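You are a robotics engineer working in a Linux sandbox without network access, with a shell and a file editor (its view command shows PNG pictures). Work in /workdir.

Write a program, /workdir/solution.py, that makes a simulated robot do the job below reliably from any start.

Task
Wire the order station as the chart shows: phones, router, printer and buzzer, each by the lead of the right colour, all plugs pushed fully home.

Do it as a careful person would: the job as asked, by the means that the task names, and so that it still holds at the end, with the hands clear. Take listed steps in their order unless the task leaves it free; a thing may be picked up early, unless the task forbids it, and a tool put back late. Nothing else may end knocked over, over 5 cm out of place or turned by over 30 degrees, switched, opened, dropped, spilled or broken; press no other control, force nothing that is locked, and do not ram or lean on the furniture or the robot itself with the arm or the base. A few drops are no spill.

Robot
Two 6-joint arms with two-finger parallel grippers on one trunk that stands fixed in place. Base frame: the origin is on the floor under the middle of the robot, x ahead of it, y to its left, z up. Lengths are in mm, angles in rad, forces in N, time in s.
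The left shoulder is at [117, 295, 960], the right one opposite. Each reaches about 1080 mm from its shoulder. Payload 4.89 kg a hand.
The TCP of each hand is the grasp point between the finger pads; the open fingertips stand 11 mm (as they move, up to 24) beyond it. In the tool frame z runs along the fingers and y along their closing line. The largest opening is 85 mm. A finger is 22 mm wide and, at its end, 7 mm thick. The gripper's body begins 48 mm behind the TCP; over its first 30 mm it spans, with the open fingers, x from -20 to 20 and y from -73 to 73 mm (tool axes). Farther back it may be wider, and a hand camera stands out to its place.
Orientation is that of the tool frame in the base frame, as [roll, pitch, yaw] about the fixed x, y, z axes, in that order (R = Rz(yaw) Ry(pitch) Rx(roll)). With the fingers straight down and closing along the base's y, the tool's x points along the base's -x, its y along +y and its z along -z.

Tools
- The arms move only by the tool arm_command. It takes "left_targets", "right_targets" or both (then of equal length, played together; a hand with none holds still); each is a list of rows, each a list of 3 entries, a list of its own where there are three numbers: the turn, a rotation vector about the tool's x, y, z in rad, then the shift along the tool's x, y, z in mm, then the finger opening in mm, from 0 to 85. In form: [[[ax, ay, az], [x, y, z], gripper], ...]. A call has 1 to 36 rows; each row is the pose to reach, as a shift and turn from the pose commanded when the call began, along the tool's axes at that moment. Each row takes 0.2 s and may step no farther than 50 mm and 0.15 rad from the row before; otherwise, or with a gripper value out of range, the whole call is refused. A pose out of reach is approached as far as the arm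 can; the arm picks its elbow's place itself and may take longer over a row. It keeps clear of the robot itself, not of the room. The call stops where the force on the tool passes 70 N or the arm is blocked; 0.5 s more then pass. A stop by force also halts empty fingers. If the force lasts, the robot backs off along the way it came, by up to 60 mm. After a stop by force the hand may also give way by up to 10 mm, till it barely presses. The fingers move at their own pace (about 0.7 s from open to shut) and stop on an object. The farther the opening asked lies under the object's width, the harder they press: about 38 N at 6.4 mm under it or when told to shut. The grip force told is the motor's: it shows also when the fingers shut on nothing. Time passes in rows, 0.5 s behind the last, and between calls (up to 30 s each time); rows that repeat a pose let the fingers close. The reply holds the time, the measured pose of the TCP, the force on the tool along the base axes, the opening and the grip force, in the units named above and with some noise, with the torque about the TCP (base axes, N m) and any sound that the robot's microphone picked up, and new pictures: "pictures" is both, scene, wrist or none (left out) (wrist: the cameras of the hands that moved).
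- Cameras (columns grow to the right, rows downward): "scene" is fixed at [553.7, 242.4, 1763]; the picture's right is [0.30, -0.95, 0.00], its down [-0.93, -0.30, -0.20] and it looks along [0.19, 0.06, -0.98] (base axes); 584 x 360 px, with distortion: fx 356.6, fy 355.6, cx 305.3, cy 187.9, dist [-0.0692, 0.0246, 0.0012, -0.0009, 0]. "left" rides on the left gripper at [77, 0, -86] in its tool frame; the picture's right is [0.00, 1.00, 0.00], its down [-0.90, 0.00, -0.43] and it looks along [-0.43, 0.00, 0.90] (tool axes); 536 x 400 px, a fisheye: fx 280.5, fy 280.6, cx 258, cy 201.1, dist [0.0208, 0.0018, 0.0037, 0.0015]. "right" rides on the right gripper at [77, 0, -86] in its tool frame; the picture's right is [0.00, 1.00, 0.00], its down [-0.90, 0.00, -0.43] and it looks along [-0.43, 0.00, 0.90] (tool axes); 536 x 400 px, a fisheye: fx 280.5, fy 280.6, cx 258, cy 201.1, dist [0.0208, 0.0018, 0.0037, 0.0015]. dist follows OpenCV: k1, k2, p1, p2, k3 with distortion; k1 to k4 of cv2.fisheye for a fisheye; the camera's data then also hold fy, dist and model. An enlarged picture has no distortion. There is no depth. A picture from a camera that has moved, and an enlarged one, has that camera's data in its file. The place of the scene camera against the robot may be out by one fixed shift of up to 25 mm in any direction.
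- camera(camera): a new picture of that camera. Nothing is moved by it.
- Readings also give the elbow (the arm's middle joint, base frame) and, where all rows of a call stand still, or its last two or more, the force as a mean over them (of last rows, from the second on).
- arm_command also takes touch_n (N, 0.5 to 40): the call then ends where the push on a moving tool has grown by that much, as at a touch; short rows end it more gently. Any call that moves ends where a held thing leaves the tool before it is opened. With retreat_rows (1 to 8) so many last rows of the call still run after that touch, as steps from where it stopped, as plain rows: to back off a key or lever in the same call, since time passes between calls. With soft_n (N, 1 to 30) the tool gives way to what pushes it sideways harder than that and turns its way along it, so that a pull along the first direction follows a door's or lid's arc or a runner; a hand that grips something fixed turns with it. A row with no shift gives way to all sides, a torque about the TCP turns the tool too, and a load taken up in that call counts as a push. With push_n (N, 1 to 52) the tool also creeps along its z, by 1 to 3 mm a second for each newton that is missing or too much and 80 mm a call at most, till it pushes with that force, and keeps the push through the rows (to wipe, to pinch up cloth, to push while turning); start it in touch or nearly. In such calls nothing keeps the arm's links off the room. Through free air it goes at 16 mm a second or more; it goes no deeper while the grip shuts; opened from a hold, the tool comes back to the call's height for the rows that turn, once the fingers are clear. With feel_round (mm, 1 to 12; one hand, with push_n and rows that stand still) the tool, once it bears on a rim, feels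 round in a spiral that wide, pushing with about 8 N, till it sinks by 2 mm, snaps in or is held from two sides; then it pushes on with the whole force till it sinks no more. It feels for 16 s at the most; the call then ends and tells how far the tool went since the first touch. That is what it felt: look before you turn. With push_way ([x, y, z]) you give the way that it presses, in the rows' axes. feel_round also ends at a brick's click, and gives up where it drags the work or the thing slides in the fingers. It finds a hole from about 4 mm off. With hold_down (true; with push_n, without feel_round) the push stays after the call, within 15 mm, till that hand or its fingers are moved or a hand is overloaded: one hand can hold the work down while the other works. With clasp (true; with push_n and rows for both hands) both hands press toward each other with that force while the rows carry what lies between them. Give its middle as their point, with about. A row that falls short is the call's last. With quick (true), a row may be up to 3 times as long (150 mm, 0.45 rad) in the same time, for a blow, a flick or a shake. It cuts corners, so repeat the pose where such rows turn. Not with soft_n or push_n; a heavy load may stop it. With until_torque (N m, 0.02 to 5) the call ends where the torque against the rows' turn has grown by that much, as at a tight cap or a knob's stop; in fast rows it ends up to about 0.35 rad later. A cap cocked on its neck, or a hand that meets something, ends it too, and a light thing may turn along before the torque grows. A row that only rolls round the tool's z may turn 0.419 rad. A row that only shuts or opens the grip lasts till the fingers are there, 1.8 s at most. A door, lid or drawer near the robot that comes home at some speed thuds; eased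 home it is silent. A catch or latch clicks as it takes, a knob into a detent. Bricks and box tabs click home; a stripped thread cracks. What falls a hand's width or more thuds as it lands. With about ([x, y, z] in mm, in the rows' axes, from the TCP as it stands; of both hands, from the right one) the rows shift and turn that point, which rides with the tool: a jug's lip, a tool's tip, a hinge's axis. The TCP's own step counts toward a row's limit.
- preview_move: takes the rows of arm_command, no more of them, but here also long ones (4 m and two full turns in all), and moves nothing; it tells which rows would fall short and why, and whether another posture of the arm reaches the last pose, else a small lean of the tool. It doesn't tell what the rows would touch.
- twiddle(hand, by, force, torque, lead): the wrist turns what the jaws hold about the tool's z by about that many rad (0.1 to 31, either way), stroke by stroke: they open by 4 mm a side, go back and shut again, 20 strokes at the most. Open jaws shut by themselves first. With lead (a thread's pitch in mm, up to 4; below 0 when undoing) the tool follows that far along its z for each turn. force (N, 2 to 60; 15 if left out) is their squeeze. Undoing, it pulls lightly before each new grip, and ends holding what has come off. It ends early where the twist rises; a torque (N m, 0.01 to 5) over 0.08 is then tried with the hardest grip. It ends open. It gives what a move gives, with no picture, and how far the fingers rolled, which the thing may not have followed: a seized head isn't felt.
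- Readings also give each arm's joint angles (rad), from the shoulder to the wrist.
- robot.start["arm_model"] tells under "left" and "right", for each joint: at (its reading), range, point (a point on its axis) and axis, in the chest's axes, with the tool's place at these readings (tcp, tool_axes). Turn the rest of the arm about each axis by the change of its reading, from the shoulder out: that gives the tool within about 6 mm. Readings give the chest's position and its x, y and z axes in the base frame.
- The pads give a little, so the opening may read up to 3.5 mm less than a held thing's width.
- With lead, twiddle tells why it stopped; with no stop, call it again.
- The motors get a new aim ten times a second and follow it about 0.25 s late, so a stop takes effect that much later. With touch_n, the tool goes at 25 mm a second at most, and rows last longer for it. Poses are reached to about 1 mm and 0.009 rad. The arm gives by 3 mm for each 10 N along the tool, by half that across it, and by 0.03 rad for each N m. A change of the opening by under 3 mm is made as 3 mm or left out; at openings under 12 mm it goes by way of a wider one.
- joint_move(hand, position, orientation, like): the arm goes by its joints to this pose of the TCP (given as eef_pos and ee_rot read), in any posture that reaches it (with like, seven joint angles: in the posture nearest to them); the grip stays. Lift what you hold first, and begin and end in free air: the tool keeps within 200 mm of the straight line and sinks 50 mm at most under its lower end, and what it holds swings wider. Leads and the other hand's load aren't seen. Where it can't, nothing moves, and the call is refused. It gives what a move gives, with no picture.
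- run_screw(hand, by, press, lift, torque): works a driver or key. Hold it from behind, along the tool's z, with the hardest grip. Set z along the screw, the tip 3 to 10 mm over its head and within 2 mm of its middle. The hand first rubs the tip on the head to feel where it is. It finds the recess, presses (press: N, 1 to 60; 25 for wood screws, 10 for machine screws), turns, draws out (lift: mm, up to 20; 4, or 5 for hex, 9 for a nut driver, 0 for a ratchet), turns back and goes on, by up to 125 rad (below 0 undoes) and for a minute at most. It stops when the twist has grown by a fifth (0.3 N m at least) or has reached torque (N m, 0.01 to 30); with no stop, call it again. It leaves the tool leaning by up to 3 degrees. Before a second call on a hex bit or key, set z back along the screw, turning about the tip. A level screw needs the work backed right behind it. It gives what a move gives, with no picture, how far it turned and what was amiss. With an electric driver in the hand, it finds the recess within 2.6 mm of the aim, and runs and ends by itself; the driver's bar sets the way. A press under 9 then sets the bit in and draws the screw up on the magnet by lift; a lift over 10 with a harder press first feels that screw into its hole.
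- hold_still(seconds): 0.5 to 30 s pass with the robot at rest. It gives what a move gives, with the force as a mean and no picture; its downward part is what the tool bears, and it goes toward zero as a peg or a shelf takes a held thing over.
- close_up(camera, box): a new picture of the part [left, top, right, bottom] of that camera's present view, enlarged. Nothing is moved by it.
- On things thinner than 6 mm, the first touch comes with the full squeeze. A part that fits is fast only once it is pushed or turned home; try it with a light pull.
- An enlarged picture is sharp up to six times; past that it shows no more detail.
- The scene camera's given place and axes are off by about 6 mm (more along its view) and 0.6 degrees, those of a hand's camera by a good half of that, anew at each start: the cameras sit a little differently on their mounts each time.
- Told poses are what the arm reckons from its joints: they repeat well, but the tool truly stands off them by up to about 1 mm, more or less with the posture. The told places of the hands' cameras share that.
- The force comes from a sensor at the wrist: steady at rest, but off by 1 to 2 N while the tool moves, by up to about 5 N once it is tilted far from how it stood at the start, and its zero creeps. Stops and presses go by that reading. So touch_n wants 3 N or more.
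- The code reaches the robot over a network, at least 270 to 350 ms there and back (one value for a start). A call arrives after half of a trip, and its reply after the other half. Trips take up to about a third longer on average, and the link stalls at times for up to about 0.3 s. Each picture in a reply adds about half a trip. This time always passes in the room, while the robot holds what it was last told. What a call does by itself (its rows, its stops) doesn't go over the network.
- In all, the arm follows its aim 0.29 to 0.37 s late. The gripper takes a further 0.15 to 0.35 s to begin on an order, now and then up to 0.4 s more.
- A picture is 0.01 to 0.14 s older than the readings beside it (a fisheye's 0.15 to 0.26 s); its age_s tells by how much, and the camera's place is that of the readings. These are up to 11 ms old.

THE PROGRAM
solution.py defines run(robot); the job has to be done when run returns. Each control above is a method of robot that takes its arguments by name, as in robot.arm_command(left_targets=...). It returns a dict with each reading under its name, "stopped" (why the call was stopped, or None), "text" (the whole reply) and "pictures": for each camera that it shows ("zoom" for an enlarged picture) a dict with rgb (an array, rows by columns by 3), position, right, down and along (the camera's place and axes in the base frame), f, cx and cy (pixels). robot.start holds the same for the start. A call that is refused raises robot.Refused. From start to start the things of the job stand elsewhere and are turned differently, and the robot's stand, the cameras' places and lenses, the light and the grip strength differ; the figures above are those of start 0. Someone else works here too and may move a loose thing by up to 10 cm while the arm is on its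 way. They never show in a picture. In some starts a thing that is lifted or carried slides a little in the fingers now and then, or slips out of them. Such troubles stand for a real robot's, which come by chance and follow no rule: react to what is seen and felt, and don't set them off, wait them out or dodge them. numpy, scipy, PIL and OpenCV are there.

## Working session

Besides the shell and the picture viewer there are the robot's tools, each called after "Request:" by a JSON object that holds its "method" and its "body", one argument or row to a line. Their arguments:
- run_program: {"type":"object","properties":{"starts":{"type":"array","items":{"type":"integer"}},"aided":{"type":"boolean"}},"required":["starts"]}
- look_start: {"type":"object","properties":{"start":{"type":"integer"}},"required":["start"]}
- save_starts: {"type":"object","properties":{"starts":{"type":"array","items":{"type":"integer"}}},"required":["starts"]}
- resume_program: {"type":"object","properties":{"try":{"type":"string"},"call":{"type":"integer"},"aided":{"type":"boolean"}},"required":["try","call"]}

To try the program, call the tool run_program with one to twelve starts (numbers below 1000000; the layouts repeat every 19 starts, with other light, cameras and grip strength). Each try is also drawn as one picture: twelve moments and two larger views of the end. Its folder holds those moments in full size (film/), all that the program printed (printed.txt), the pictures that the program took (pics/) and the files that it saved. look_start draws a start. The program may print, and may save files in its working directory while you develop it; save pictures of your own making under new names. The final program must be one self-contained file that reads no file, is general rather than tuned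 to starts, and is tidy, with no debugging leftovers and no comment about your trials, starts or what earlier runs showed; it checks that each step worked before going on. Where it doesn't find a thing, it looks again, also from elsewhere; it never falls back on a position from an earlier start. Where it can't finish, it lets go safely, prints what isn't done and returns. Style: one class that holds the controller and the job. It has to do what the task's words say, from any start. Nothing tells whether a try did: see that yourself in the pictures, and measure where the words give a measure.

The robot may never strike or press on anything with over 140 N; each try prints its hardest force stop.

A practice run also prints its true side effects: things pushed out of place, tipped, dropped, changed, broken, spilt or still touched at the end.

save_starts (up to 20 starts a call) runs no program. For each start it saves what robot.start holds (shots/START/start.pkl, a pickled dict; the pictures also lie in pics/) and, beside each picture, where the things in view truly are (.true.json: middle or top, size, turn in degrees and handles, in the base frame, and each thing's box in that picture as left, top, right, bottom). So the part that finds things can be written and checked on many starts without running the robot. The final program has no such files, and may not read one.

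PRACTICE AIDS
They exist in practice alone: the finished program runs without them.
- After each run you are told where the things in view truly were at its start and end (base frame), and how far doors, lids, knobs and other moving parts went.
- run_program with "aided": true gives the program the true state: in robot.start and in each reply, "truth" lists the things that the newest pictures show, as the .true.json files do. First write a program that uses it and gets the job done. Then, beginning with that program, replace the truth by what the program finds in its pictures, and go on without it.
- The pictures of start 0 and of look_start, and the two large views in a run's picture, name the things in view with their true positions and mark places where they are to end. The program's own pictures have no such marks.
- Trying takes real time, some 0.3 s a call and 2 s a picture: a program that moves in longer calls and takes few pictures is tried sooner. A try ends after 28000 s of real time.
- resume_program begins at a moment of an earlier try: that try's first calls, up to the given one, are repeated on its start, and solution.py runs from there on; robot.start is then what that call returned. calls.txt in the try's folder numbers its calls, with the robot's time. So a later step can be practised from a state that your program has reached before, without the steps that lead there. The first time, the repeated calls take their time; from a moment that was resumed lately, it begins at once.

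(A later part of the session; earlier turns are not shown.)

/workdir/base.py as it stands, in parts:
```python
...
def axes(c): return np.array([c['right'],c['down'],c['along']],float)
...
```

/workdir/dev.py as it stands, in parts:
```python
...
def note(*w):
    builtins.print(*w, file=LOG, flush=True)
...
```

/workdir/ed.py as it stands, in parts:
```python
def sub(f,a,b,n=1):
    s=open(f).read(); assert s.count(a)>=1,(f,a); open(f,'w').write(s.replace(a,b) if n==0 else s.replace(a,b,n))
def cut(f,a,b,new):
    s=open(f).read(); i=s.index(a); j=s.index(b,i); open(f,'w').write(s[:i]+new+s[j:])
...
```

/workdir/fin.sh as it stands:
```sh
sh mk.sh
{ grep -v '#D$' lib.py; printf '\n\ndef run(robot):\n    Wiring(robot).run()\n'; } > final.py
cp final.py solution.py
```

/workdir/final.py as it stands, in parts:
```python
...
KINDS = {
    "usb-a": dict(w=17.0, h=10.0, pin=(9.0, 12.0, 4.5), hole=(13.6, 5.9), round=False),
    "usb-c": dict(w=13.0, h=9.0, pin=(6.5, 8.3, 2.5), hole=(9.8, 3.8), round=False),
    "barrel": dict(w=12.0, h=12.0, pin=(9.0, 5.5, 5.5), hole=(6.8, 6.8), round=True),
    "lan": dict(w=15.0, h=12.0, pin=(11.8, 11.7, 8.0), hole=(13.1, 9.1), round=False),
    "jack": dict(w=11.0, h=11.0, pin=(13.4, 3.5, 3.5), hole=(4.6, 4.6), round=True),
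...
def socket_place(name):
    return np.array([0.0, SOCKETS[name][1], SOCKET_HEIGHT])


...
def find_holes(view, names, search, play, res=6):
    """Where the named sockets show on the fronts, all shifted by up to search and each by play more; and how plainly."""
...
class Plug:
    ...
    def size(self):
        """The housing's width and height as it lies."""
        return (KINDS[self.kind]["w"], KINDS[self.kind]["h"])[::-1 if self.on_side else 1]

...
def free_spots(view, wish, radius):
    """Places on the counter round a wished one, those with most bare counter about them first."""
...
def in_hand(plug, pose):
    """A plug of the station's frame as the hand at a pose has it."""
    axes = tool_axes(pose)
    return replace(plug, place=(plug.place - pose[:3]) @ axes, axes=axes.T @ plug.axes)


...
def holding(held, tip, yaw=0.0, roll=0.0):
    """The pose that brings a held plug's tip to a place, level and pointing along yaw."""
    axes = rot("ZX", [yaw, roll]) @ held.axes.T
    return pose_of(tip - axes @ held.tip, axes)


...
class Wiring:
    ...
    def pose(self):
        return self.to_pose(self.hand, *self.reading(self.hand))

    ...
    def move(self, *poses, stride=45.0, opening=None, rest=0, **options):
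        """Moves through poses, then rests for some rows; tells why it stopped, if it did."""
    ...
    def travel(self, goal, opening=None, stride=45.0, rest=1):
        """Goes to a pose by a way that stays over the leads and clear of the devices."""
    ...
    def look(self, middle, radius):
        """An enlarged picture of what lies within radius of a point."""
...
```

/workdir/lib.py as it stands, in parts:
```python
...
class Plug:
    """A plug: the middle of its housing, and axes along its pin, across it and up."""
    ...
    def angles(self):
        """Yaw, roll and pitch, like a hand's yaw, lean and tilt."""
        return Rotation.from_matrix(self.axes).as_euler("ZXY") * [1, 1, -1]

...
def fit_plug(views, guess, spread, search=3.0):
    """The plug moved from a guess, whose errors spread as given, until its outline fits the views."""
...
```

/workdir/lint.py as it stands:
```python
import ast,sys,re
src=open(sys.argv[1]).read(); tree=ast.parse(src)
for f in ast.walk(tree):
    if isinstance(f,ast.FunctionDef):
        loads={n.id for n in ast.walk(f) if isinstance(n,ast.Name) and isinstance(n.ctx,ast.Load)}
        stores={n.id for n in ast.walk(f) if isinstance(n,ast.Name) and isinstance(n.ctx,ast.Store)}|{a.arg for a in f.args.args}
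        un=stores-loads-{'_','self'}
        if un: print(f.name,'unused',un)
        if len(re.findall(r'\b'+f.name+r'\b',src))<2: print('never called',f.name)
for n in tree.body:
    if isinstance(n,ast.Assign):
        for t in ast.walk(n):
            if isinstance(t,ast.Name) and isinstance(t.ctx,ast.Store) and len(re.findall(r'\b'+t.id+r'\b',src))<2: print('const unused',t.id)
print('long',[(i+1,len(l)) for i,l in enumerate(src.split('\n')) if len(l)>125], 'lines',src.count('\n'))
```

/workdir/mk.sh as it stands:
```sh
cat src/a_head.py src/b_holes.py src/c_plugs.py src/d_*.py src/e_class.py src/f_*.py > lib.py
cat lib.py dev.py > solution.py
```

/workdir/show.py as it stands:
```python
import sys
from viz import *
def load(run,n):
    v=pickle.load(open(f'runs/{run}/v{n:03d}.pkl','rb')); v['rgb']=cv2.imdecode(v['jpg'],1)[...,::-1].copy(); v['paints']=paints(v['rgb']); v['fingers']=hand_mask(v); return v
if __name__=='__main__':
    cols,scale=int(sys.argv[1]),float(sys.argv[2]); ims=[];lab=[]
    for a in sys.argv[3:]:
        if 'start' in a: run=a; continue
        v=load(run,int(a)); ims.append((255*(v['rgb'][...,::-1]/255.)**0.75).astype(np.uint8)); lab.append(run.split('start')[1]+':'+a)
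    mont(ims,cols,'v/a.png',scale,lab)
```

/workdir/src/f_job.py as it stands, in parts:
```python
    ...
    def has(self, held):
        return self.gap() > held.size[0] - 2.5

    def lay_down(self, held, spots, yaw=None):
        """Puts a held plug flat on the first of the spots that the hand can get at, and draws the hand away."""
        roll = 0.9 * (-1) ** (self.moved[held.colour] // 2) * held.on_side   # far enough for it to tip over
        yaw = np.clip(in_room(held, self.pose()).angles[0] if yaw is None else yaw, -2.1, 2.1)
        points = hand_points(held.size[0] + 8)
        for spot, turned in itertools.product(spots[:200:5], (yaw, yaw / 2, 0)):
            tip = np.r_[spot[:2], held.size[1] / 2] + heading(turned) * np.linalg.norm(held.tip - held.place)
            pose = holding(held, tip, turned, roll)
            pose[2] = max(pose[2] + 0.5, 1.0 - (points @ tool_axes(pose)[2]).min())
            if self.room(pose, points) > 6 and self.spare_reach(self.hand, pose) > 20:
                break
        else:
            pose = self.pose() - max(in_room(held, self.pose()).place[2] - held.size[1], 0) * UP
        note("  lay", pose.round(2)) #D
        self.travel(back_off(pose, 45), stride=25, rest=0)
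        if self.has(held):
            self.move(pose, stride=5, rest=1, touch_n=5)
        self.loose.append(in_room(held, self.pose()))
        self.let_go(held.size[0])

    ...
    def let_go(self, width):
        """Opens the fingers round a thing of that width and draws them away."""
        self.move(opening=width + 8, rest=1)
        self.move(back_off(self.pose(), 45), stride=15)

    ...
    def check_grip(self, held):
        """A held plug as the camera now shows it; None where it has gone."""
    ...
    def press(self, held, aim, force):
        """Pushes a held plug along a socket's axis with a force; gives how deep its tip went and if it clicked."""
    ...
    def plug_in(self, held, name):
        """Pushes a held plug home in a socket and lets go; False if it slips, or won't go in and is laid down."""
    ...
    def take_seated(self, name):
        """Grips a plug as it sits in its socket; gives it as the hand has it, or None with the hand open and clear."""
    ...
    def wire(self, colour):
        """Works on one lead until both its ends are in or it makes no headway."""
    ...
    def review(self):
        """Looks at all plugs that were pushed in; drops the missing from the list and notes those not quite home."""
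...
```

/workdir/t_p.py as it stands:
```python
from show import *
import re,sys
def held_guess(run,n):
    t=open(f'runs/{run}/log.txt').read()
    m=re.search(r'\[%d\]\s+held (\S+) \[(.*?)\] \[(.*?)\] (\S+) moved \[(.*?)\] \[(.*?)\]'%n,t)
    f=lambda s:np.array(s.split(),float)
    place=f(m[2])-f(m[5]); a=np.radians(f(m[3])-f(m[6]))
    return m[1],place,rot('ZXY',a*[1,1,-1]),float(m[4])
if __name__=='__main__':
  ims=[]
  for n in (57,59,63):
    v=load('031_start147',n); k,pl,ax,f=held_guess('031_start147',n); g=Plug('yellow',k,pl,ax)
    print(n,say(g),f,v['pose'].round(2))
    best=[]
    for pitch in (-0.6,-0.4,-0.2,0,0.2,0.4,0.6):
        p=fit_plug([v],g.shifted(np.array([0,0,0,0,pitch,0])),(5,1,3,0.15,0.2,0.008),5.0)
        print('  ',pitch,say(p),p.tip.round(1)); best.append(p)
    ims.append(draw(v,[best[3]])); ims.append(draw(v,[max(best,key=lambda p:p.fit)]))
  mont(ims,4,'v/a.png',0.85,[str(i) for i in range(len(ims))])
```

View /workdir/v/a.png

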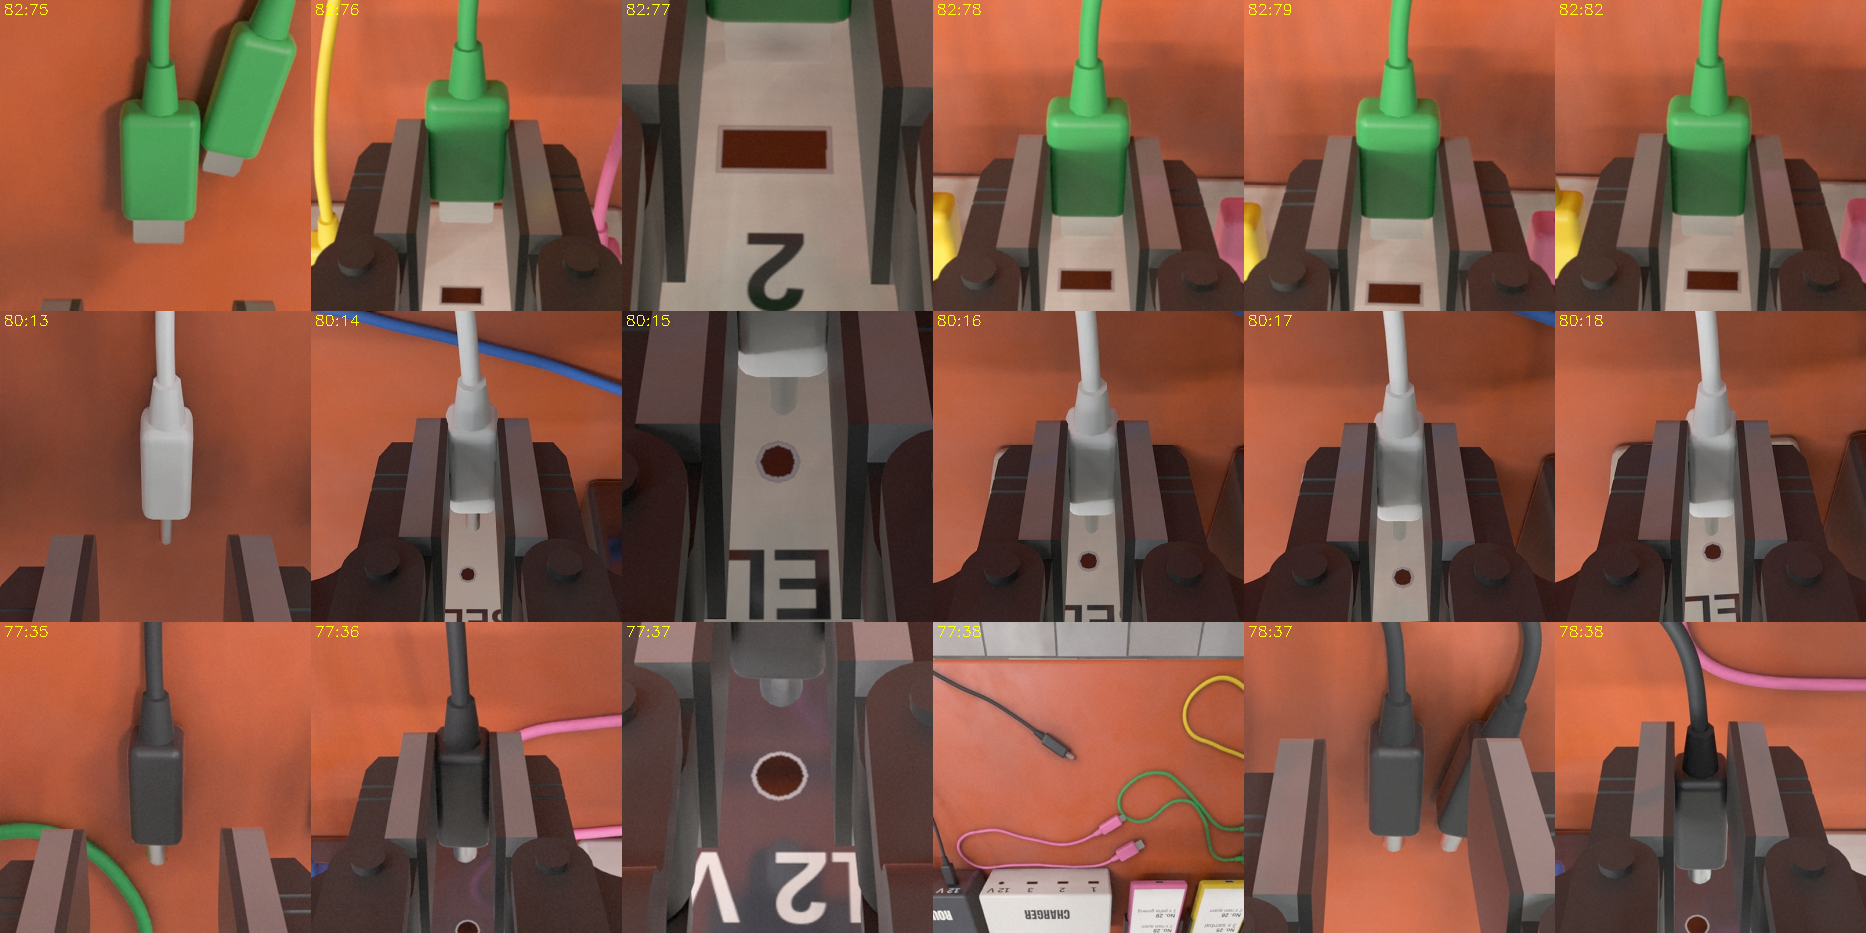

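```bash
cd /workdir && sed -n '/def check_grip/,/def take_seated/p' src/f_job.py && cat > t_p4.py <<'E'
from t_p import *
import multiprocessing as mp
def one(r):
    run,n,col=r[:3]
    v=load(run,n); k,pl,ax,f=held_guess(run,n); g=Plug(col,k,pl,ax)
    p0=fit_plug([v],g,(2,1,0.6,0.12,0.03,0.008))
    p=fit_plug([v],g,(5,1,3,0.15,0.2,0.008),7.0)
    return run,n,col,k,round(p0.fit,2),round(p.fit,2),(p.place-g.place).round(1),round(np.degrees(p.angles[2]-g.angles[2]))
R=[r for r in pickle.load(open('held.pkl','rb')) if r[4]<0.66]
with mp.Pool(2) as pool: Q=pool.map(one,R)
print(len(Q))
for q in sorted(Q,key=lambda q:q[4]-q[5]):
    if q[5]>q[4]: print(*q)
E
OMP_NUM_THREADS=1 python3 t_p4.py
```

```text
    def check_grip(self, held):
        """A held plug as the camera now shows it; None where it has gone."""
        if not self.has(held):
            return None
        guess = in_room(held, self.pose())
        view = self.look(guess.place - 3 * guess.axes[:, 0], 32)
        plug = fit_plug([view], guess, (2, 1, 0.6, 0.12, 0.03, 0.008))
        if plug.fit < 0.5:
            plug = max(plug, fit_plug([view], guess, (5, 1, 3, 0.15, 0.2, 0.008), 7.0), key=lambda plug: plug.fit)
        note("  held", say(plug), "moved", (plug.place - guess.place).round(1), np.degrees(plug.angles - guess.angles).round(1)) #D
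        return in_hand(plug, self.pose()) if plug.fit > 0.25 else held

    def press(self, held, aim, force):
        """Pushes a held plug along a socket's axis with a force; gives how deep its tip went and if it clicked."""
        stopped = self.move(holding(held, aim + [KINDS[held.kind]["pin"][0] + 14, 0, 0]), stride=1.5, touch_n=force)
        clicked = "snap" in self.reply["text"]
        if not stopped:
            self.move(self.pose(), rest=1)
        note("  press", force, bool(stopped), clicked, (in_room(held, self.pose()).tip - aim).round(1), self.force().round(1)) #D
        return in_room(held, self.pose()).tip[0], clicked

    def plug_in(self, held, name):
        """Pushes a held plug home in a socket and lets go; False if it slips, or won't go in and is laid down."""
        hole, length = socket_place(name), KINDS[held.kind]["pin"][0]
        if self.has(held):
            self.travel(holding(held, hole + [-65, 0, 18]), stride=25, rest=2)
        held = self.check_grip(held)
        if held is None:
            return False
        self.move(holding(held, hole + [-35, 0, 0]), holding(held, hole + [-19, 0, 0]), stride=12, rest=2)
        hole = find_holes(self.look(hole, 16), [name], 3, 0.5)[0].get(name, hole)
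        note("  hole", name, (hole - socket_place(name)).round(2)) #D
        offsets = [(0, 0), (0, -1.3), (0, 1.3), (1.2, 0), (-1.2, 0)]
        for count in range(len(offsets)):
            aim = hole + [0, *offsets[count]]
            self.move(holding(held, aim - [3, 0, 0]), stride=8, rest=2)
            depth, clicked = self.press(held, aim, 24)
            if clicked and self.has(held):
                depth, _ = self.press(held, aim, 16)
                if depth > length - 3:
                    self.let_go(held.size[0])
                    self.seated.add(name)
                    self.moved[held.colour] = 0
                    return True
            if count == 0 and 0.9 < abs(depth - 0.7) < 5:
                # The front stopped the tip off its reckoned place: the plug sits elsewhere along the line of sight.
                offsets.insert(1, (0, np.clip(0.7 - depth, -3.5, 3.5)))
            self.move(holding(held, aim - [22, 0, 0]), stride=4, rest=2)
            held = self.check_grip(held)
            if held is None:
                return False
        wish = np.array([-120, hole[1], 0])
        self.move(holding(held, hole + [-60, 0, 10]), holding(held, hole + [-50, 0, 110]), stride=25, rest=2)
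        self.lay_down(held, free_spots(self.look(wish, 110), wish, 50))
        return False

    def take_seated(self, name):
68
028_start78 38 black barrel 0.08 0.31 [ 8.8 -1.6  1.8] -1
031_start147 57 yellow usb-a 0.51 0.73 [ 1.4 -0.4 -7.3] 17
023_start88 154 yellow usb-c 0.25 0.46 [-1.7  1.2  3.3] 16
023_start76 19 white jack 0.57 0.74 [ 2.  -1.4 -0.5] 1
023_start107 108 green usb-c 0.35 0.51 [-1.9  0.   2.4] 6
023_start107 132 green usb-c 0.51 0.63 [-0.3  0.3  2.4] 11
023_start107 107 green usb-c 0.45 0.56 [-1.   0.2  1.9] 6
031_start133 34 black barrel 0.65 0.75 [ 0.3 -1.3  0.2] -2
023_start80 18 white jack 0.53 0.62 [0.6 0.2 0.1] 6
023_start107 104 green usb-c 0.49 0.56 [3.  1.  2.1] 6
023_start93 62 green usb-a 0.61 0.68 [ 2.9 -0.9  1.5] -3
023_start107 135 green usb-c 0.41 0.48 [-0.1 -0.3  2.3] 5
023_start107 134 green usb-c 0.44 0.5 [-0.3  0.4  0.4] -1
023_start80 16 white jack 0.54 0.6 [ 1.8  0.7 -0.6] 12
028_start77 14 white jack 0.54 0.6 [ 1.4 -1.3  0.7] -1
023_start107 109 green usb-c 0.45 0.5 [ 0.  -0.1  1.2] 0
023_start80 17 white jack 0.53 0.58 [ 1.8 -0.1  2.3] 14
023_start91 14 white jack 0.52 0.57 [-0.2 -0.3  0.5] -1
023_start76 39 black barrel 0.65 0.68 [ 1.7 -1.2  0.6] 0
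031_start147 60 yellow usb-a 0.48 0.51 [1.8 0.9 0.1] -4
023_start107 133 green usb-c 0.46 0.49 [ 0.2  0.  -0.9] 3
028_start87 34 black barrel 0.55 0.58 [ 0.5 -1.4  0.2] 0
023_start80 44 black barrel 0.63 0.65 [ 0.8  1.2 -0.4] 0
023_start85 70 yellow usb-a 0.61 0.63 [ 1.4 -1.3  0.3] 0
023_start94 101 green usb-c 0.57 0.59 [-1.   0.9  0.2] -1
031_start128 34 black barrel 0.64 0.66 [-0.1  0.2 -0. ] 1
031_start147 59 yellow usb-a 0.5 0.52 [ 1.7  0.  -1.5] 5
031_start147 62 yellow usb-a 0.51 0.53 [ 0.3 -0.2  0.2] 0
031_start147 63 yellow usb-a 0.5 0.52 [ 0.4 -0.6 -0.3] 0
031_start147 206 yellow usb-a 0.61 0.63 [-1.2  0.1  1. ] -3
023_start107 106 green usb-c 0.63 0.64 [ 0.2 -0.4  0.6] 2
023_start76 44 pink usb-c 0.61 0.62 [ 1.4 -1.4  0.9] -1
023_start76 51 pink usb-a 0.65 0.66 [ 1.9 -1.4  0.4] -1
023_start88 14 white jack 0.53 0.54 [ 0.5  0.5 -0.1] 0
023_start88 29 blue lan 0.65 0.66 [ 0.4  0.8 -0.4] 0
023_start88 269 black barrel 0.64 0.65 [2.5 0.5 0.6] -1
023_start88 371 green usb-a 0.43 0.44 [ 0.8  0.7 -0.4] -2
023_start89 46 black barrel 0.63 0.64 [ 0.6  1.2 -0.5] -1
028_start81 16 white jack 0.63 0.64 [ 1.1 -0.9 -0.2] 1
028_start83 37 black barrel 0.57 0.58 [ 1.2 -1.4 -0.5] 1
028_start87 14 white jack 0.48 0.49 [ 0.1 -1.3  0.5] 1
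028_start98 44 black barrel 0.63 0.64 [ 1.  -0.8  0.4] -1
028_start83 14 white jack 0.46 0.47 [ 0.6 -1.8 -1.2] 2
```

```bash
cd /workdir && python3 - <<'E'
from ed import *
sub(F,'''        if plug.fit < 0.5:
            plug = max(plug, fit_plug([view], guess, (5, 1, 3, 0.15, 0.2, 0.008), 7.0), key=lambda plug: plug.fit)
''','''        if plug.fit < 0.65:   # it may have slid in the fingers
            slid = fit_plug([view], guess, (5, 1, 3, 0.15, 0.2, 0.008), 7.0)
            plug = slid if slid.fit > plug.fit + 0.1 else plug
''')
cut(F,"    def plug_in(self, held, name):","    def take_seated(self, name):",'''    def plug_in(self, gripped, name):
        """Pushes a gripped plug home in a socket and lets go; False if it slips out, or has to be laid down again."""
        held, hole, length = gripped, socket_place(name), KINDS[gripped.kind]["pin"][0]
        if self.has(held):
            self.travel(holding(held, hole + [-65, 0, 18]), stride=25, rest=2)
        offsets = [(0, 0), (0, -1.3), (0, 1.3), (1.2, 0), (-1.2, 0)]
        for count in range(len(offsets)):
            held = self.check_grip(held)
            if held is None:
                return False
            if held.place[2] - gripped.place[2] > 4.5 or held.axes[:, 0] @ gripped.axes[:, 0] < np.cos(0.25):
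                note("  slack grip lost", (held.place - gripped.place).round(1)) #D
                break   # sunk or turned in the fingers, it would not bear the push
            if count == 0:
                self.move(holding(held, hole + [-35, 0, 0]), holding(held, hole + [-19, 0, 0]), stride=12, rest=2)
                hole = find_holes(self.look(hole, 16), [name], 3, 0.5)[0].get(name, hole)
                note("  hole", name, (hole - socket_place(name)).round(2)) #D
            aim = hole + [0, *offsets[count]]
            self.move(holding(held, aim - [3, 0, 0]), stride=8, rest=2)
            depth, clicked = self.press(held, aim, 24)
            if clicked and self.has(held):
                depth, _ = self.press(held, aim, 16)
                if depth > length - 3:
                    self.let_go(held.size[0])
                    self.seated.add(name)
                    self.moved[held.colour] = 0
                    return True
            if count == 0 and 0.9 < abs(depth - 0.7) < 5:
                # The front stopped the tip off its reckoned place: the plug sits elsewhere along the line of sight.
                offsets.insert(1, (0, np.clip(0.7 - depth, -3.5, 3.5)))
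            self.move(holding(held, aim - [22, 0, 0]), stride=4, rest=2)
        wish = np.array([-120, hole[1], 0])
        self.move(holding(gripped, hole + [-60, 0, 10]), holding(gripped, hole + [-50, 0, 110]), stride=25, rest=2)
        self.lay_down(held, free_spots(self.look(wish, 110), wish, 50), above=6)   # pressed down, its cable could kink
        return False

''')
sub(F,'''    def lay_down(self, held, spots, yaw=None):
        """Puts a held plug flat on the first of the spots that the hand can get at, and draws the hand away."""''','''    def lay_down(self, held, spots, yaw=None, above=0.5):
        """Lets a held plug go, flat and just above the first of the spots that the hand can get at."""''')
sub(F,"pose[2] = max(pose[2] + 0.5, 1.0 -","pose[2] = max(pose[2] + above, 1.0 -")
E
sed -n '/def lay_down/,/def set_down/p' src/f_job.py; sh fin.sh; python3 lint.py final.py; sh mk.sh
cat > e12.py <<'E'
def experiment(w):
    held=in_hand(Plug('yellow','usb-a',np.array([-87.6,-19.8,57.6]),np.eye(3)),w.pose())
    w.opening[w.hand]=0
    w.plug_in(held,'charger 3')
    w.wire('yellow')
    w.review()
E
python3 res.py e12.py 031_start147 57
```

```text
    def lay_down(self, held, spots, yaw=None, above=0.5):
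        """Lets a held plug go, flat and just above the first of the spots that the hand can get at."""
        roll = 0.9 * (-1) ** (self.moved[held.colour] // 2) * held.on_side   # far enough for it to tip over
        yaw = np.clip(in_room(held, self.pose()).angles[0] if yaw is None else yaw, -2.1, 2.1)
        points = hand_points(held.size[0] + 8)
        for spot, turned in itertools.product(spots[:200:5], (yaw, yaw / 2, 0)):
            tip = np.r_[spot[:2], held.size[1] / 2] + heading(turned) * np.linalg.norm(held.tip - held.place)
            pose = holding(held, tip, turned, roll)
            pose[2] = max(pose[2] + above, 1.0 - (points @ tool_axes(pose)[2]).min())
            if self.room(pose, points) > 6 and self.spare_reach(self.hand, pose) > 20:
                break
        else:
            pose = self.pose() - max(in_room(held, self.pose()).place[2] - held.size[1], 0) * UP
        note("  lay", pose.round(2)) #D
        self.travel(back_off(pose, 45), stride=25, rest=0)
        if self.has(held):
            self.move(pose, stride=5, rest=1, touch_n=5)
        self.loose.append(in_room(held, self.pose()))
        self.let_go(held.size[0])

    def set_down(self):
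never called __init__
push_aside unused {'views'}
slide_aside unused {'views'}
long [] lines 1532
031_start147 call 201 time 448.0
```

Request:
{"method": "resume_program", "body": {
  "try": "031_start147",
  "call": 201
}}

```text
start 147: the program ran to its end; ended at 555 s after 55 calls; force stops 0; side effects: none; picture: runs/032_start147/film.png
truly, at the start (base frame, mm): green lead middle [888.0, -226.0, 742.0]; green plug middle [1002.0, -167.0, 745.0], turned -53.0 degrees; green plug middle [975.0, -133.0, 744.0], turned -53.0 degrees; yellow lead middle [683.0, -187.0, 742.0]; yellow plug middle [806.0, -146.0, 745.0], turned -62.0 degrees; yellow plug middle [784.0, -108.0, 744.0], turned -62.0 degrees; pink lead middle [597.0, -488.0, 742.0]; pink plug middle [689.0, -395.0, 745.0], turned -29.0 degrees; pink plug middle [650.0, -375.0, 745.0], turned -29.0 degrees; black lead middle [608.0, -346.0, 742.0]; black plug middle [738.0, -353.0, 746.0], turned -79.0 degrees; black plug middle [729.0, -310.0, 746.0], turned -79.0 degrees; blue lead middle [386.0, -648.0, 742.0]; blue plug middle [501.0, -585.0, 746.0], turned -52.0 degrees; blue plug middle [474.0, -550.0, 746.0], turned -52.0 degrees; white lead middle [323.0, -601.0, 742.0]
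truly, at the end (base frame, mm): green lead middle [888.0, -226.0, 742.0]; green plug middle [1002.0, -167.0, 745.0], turned -53.0 degrees; green plug middle [975.0, -133.0, 744.0], turned -53.0 degrees; yellow lead middle [705.0, -273.0, 762.0]; yellow plug middle [690.0, -442.0, 780.0], turned -135.0 degrees; yellow plug middle [872.0, -259.0, 780.0], turned -135.0 degrees; pink lead middle [698.0, -260.0, 757.0]; pink plug middle [747.0, -385.0, 780.0], turned -135.0 degrees; pink plug middle [806.0, -324.0, 780.0], turned -135.0 degrees; black lead middle [561.0, -396.0, 759.0]; black plug middle [617.0, -515.0, 780.0], turned -135.0 degrees; black plug middle [662.0, -470.0, 780.0], turned -135.0 degrees; blue lead middle [473.0, -482.0, 758.0]; blue plug middle [534.0, -601.0, 780.0], turned -135.0 degrees; blue plug middle [585.0, -550.0, 780.0], turned -135.0 degrees; white lead middle [381.0, -574.0, 759.0]
```

```bash
cd /workdir && python3 lg2.py 032_start147 | cut -c1-220; python3 show.py 6 0.55 032_start147 1 2 3 4 5 6 7 8 9 10 11 12
```

```text
 held0.75,[1,-1,-7],[0,-1,16]
1 slack grip lost [-0. -0.6 6.7] lay[-124 -22]
4 yel usb-c(-149,312,4;76°.92) usb-a(-119,-23,5;-36°.83) G0.26 G0.1 g OK
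9 yel usb-a(-120,-22,5;-42°.83) G0.0 G0.0 g OK
16 review router 12 V:2.7,-0.7/0.38
END [charger 2 green phone] 554.2 real 217
```

View /workdir/v/a.png

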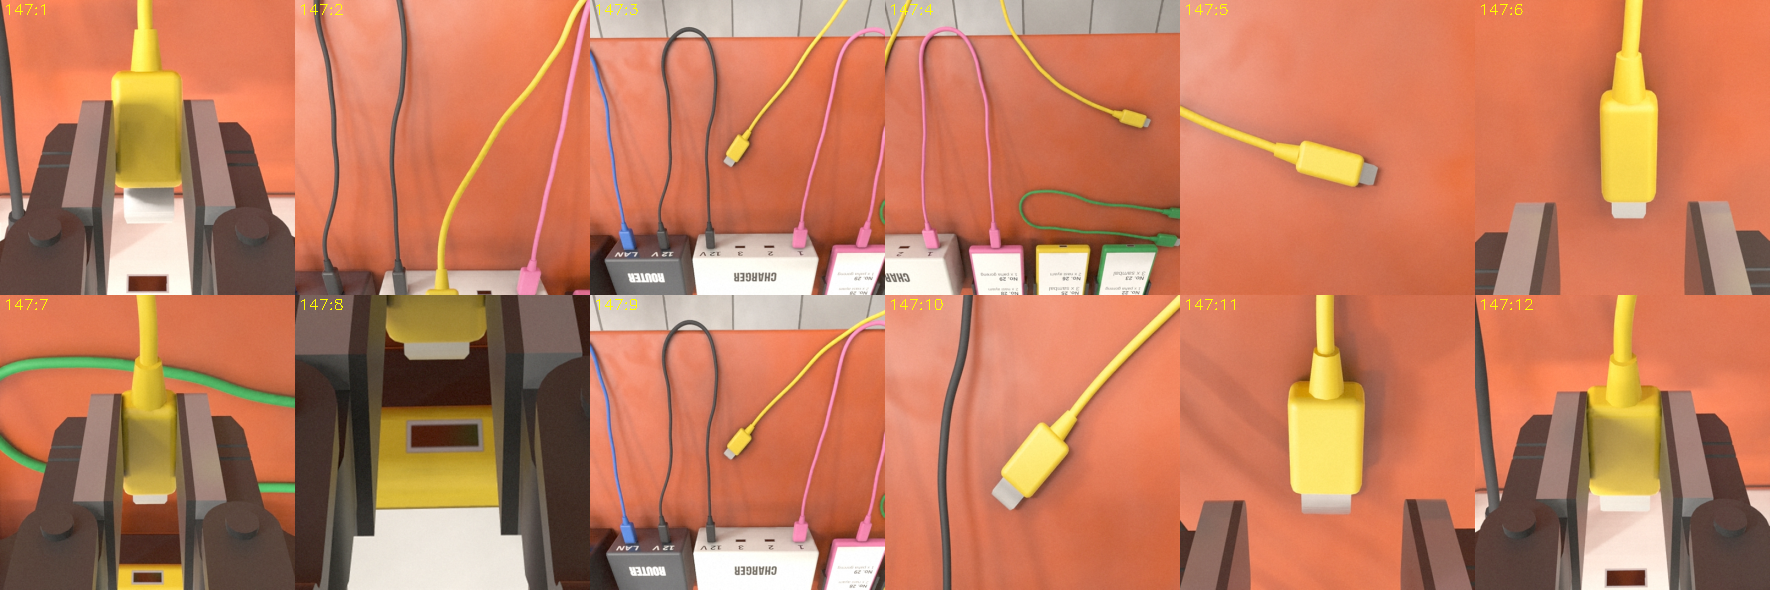

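```bash
cd /workdir && cp -r src src_v7 && sh fin.sh && python3 lint.py final.py; grep -n "note(\|#D\|open(\|imwrite\|truth\|print(\|trial\|layout" solution.py; diff final_v6.py solution.py | grep '^>' | cut -c1-150; python3 -c "import solution"; ls runs | sed 's/.*start//' | sort -nu | tr '\n' ' '
```

```text
never called __init__
push_aside unused {'views'}
slide_aside unused {'views'}
long [] lines 1532
1523:                print(f"A step was broken off: {error}")
1528:        print("Not done: no plug is fully home in " + ", ".join(left) if left else "All twelve plugs are home.")
>         self.unsettled = {}       # of these, the ones last seen askew or short of home, each with its sideways lean
>     def lay_down(self, held, spots, yaw=None, above=0.5):
>         """Lets a held plug go, flat and just above the first of the spots that the hand can get at."""
>             pose[2] = max(pose[2] + above, 1.0 - (points @ tool_axes(pose)[2]).min())
>         outward = self.posture(self.hand, np.r_[plug.place, 0, 0, 0])[1]   # turned that way, the hand reaches farther
>         holds = ((6, 0.1), (6, 0.25), (0, 0.1), (0, 0.25), (6, 0.4), (0, 0.4), (-7, 0.15), (-7, 0.3), (-11, 0.3))
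>             for yaw, (shift, tilt) in itertools.product((0, outward / 2, outward), holds):
>                 depth = min(plug.size[0] / max(abs(np.sin(plug.angles[0] - yaw)), 0.1), HOUSING)
>                 pose = np.r_[plug.place + shift * heading(yaw) + [0, 0, top], yaw, 0, tilt]
>                 for less in (0, 60) for yaw in (-1.3, -0.8, -0.3, 0.2, 0.7) for tilt in (0.3, 0.7, 1.1)]
>         if plug.fit < 0.65:   # it may have slid in the fingers
>             slid = fit_plug([view], guess, (5, 1, 3, 0.15, 0.2, 0.008), 7.0)
>             plug = slid if slid.fit > plug.fit + 0.1 else plug
>     def plug_in(self, gripped, name):
>         """Pushes a gripped plug home in a socket and lets go; False if it slips out, or has to be laid down again."""
>         held, hole, length = gripped, socket_place(name), KINDS[gripped.kind]["pin"][0]
>             held = self.check_grip(held)
>             if held is None:
>                 return False
>             if held.place[2] - gripped.place[2] > 4.5 or held.axes[:, 0] @ gripped.axes[:, 0] < np.cos(0.25):
>                 break   # sunk or turned in the fingers, it would not bear the push
>             if count == 0:
>                 self.move(holding(held, hole + [-35, 0, 0]), holding(held, hole + [-19, 0, 0]), stride=12, rest=2)
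>                 hole = find_holes(self.look(hole, 16), [name], 3, 0.5)[0].get(name, hole)
>         self.move(holding(gripped, hole + [-60, 0, 10]), holding(gripped, hole + [-50, 0, 110]), stride=25, rest=2)
>         self.lay_down(held, free_spots(self.look(wish, 110), wish, 50), above=6)   # pressed down, its cable could kink
>     def unplug(self, name):
>         """Draws a plug out of its socket; gives it as the hand has it, or None with the hand open and clear."""
>         held = self.take_seated(name)
>         if held is None:
>             return None
>             return None
>         return held
>     def plug_anew(self, name, lean):
>         """Unplugs a plug that isn't quite home, draws slack against the way it leans and plugs it in again."""
>         held = self.unplug(name)
>         if held:
>             out = holding(held, socket_place(name) + [-65, 0, 18])
>             self.move(out, out - [0, np.clip(50 * lean, -70, 70), 0, 0, 0, 0], stride=5, touch_n=4)
>         held = name and self.unplug(name)
>         if held:
>             self.hoist(held, name)
>             self.plug_in(held, name)
>         return bool(held)
>         self.unsettled = {name: y - usual[1] for name, (x, y) in sorted(offsets.items())
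>                           if x < usual[0] - 2.4 or abs(y - usual[1]) > 1.4}
>         """Plugs in anew what is unsettled, wires what is loose and looks it all over; True if the job is then done."""
>         for name, lean in self.unsettled.items():
>             self.plug_anew(name, lean)
0 1 3 4 6 7 10 11 12 16 18 19 20 21 23 24 27 28 31 32 33 34 36 37 55 58 59 60 62 63 64 67 68 69 72 73 75 76 77 78 79 80 81 82 83 84 85 86 87 88 89 90 91 92 93 94 95 98 99 103 104 107 108 109 110 112 113 114 117 126 128 131 132 133 145 147 152 171 
```

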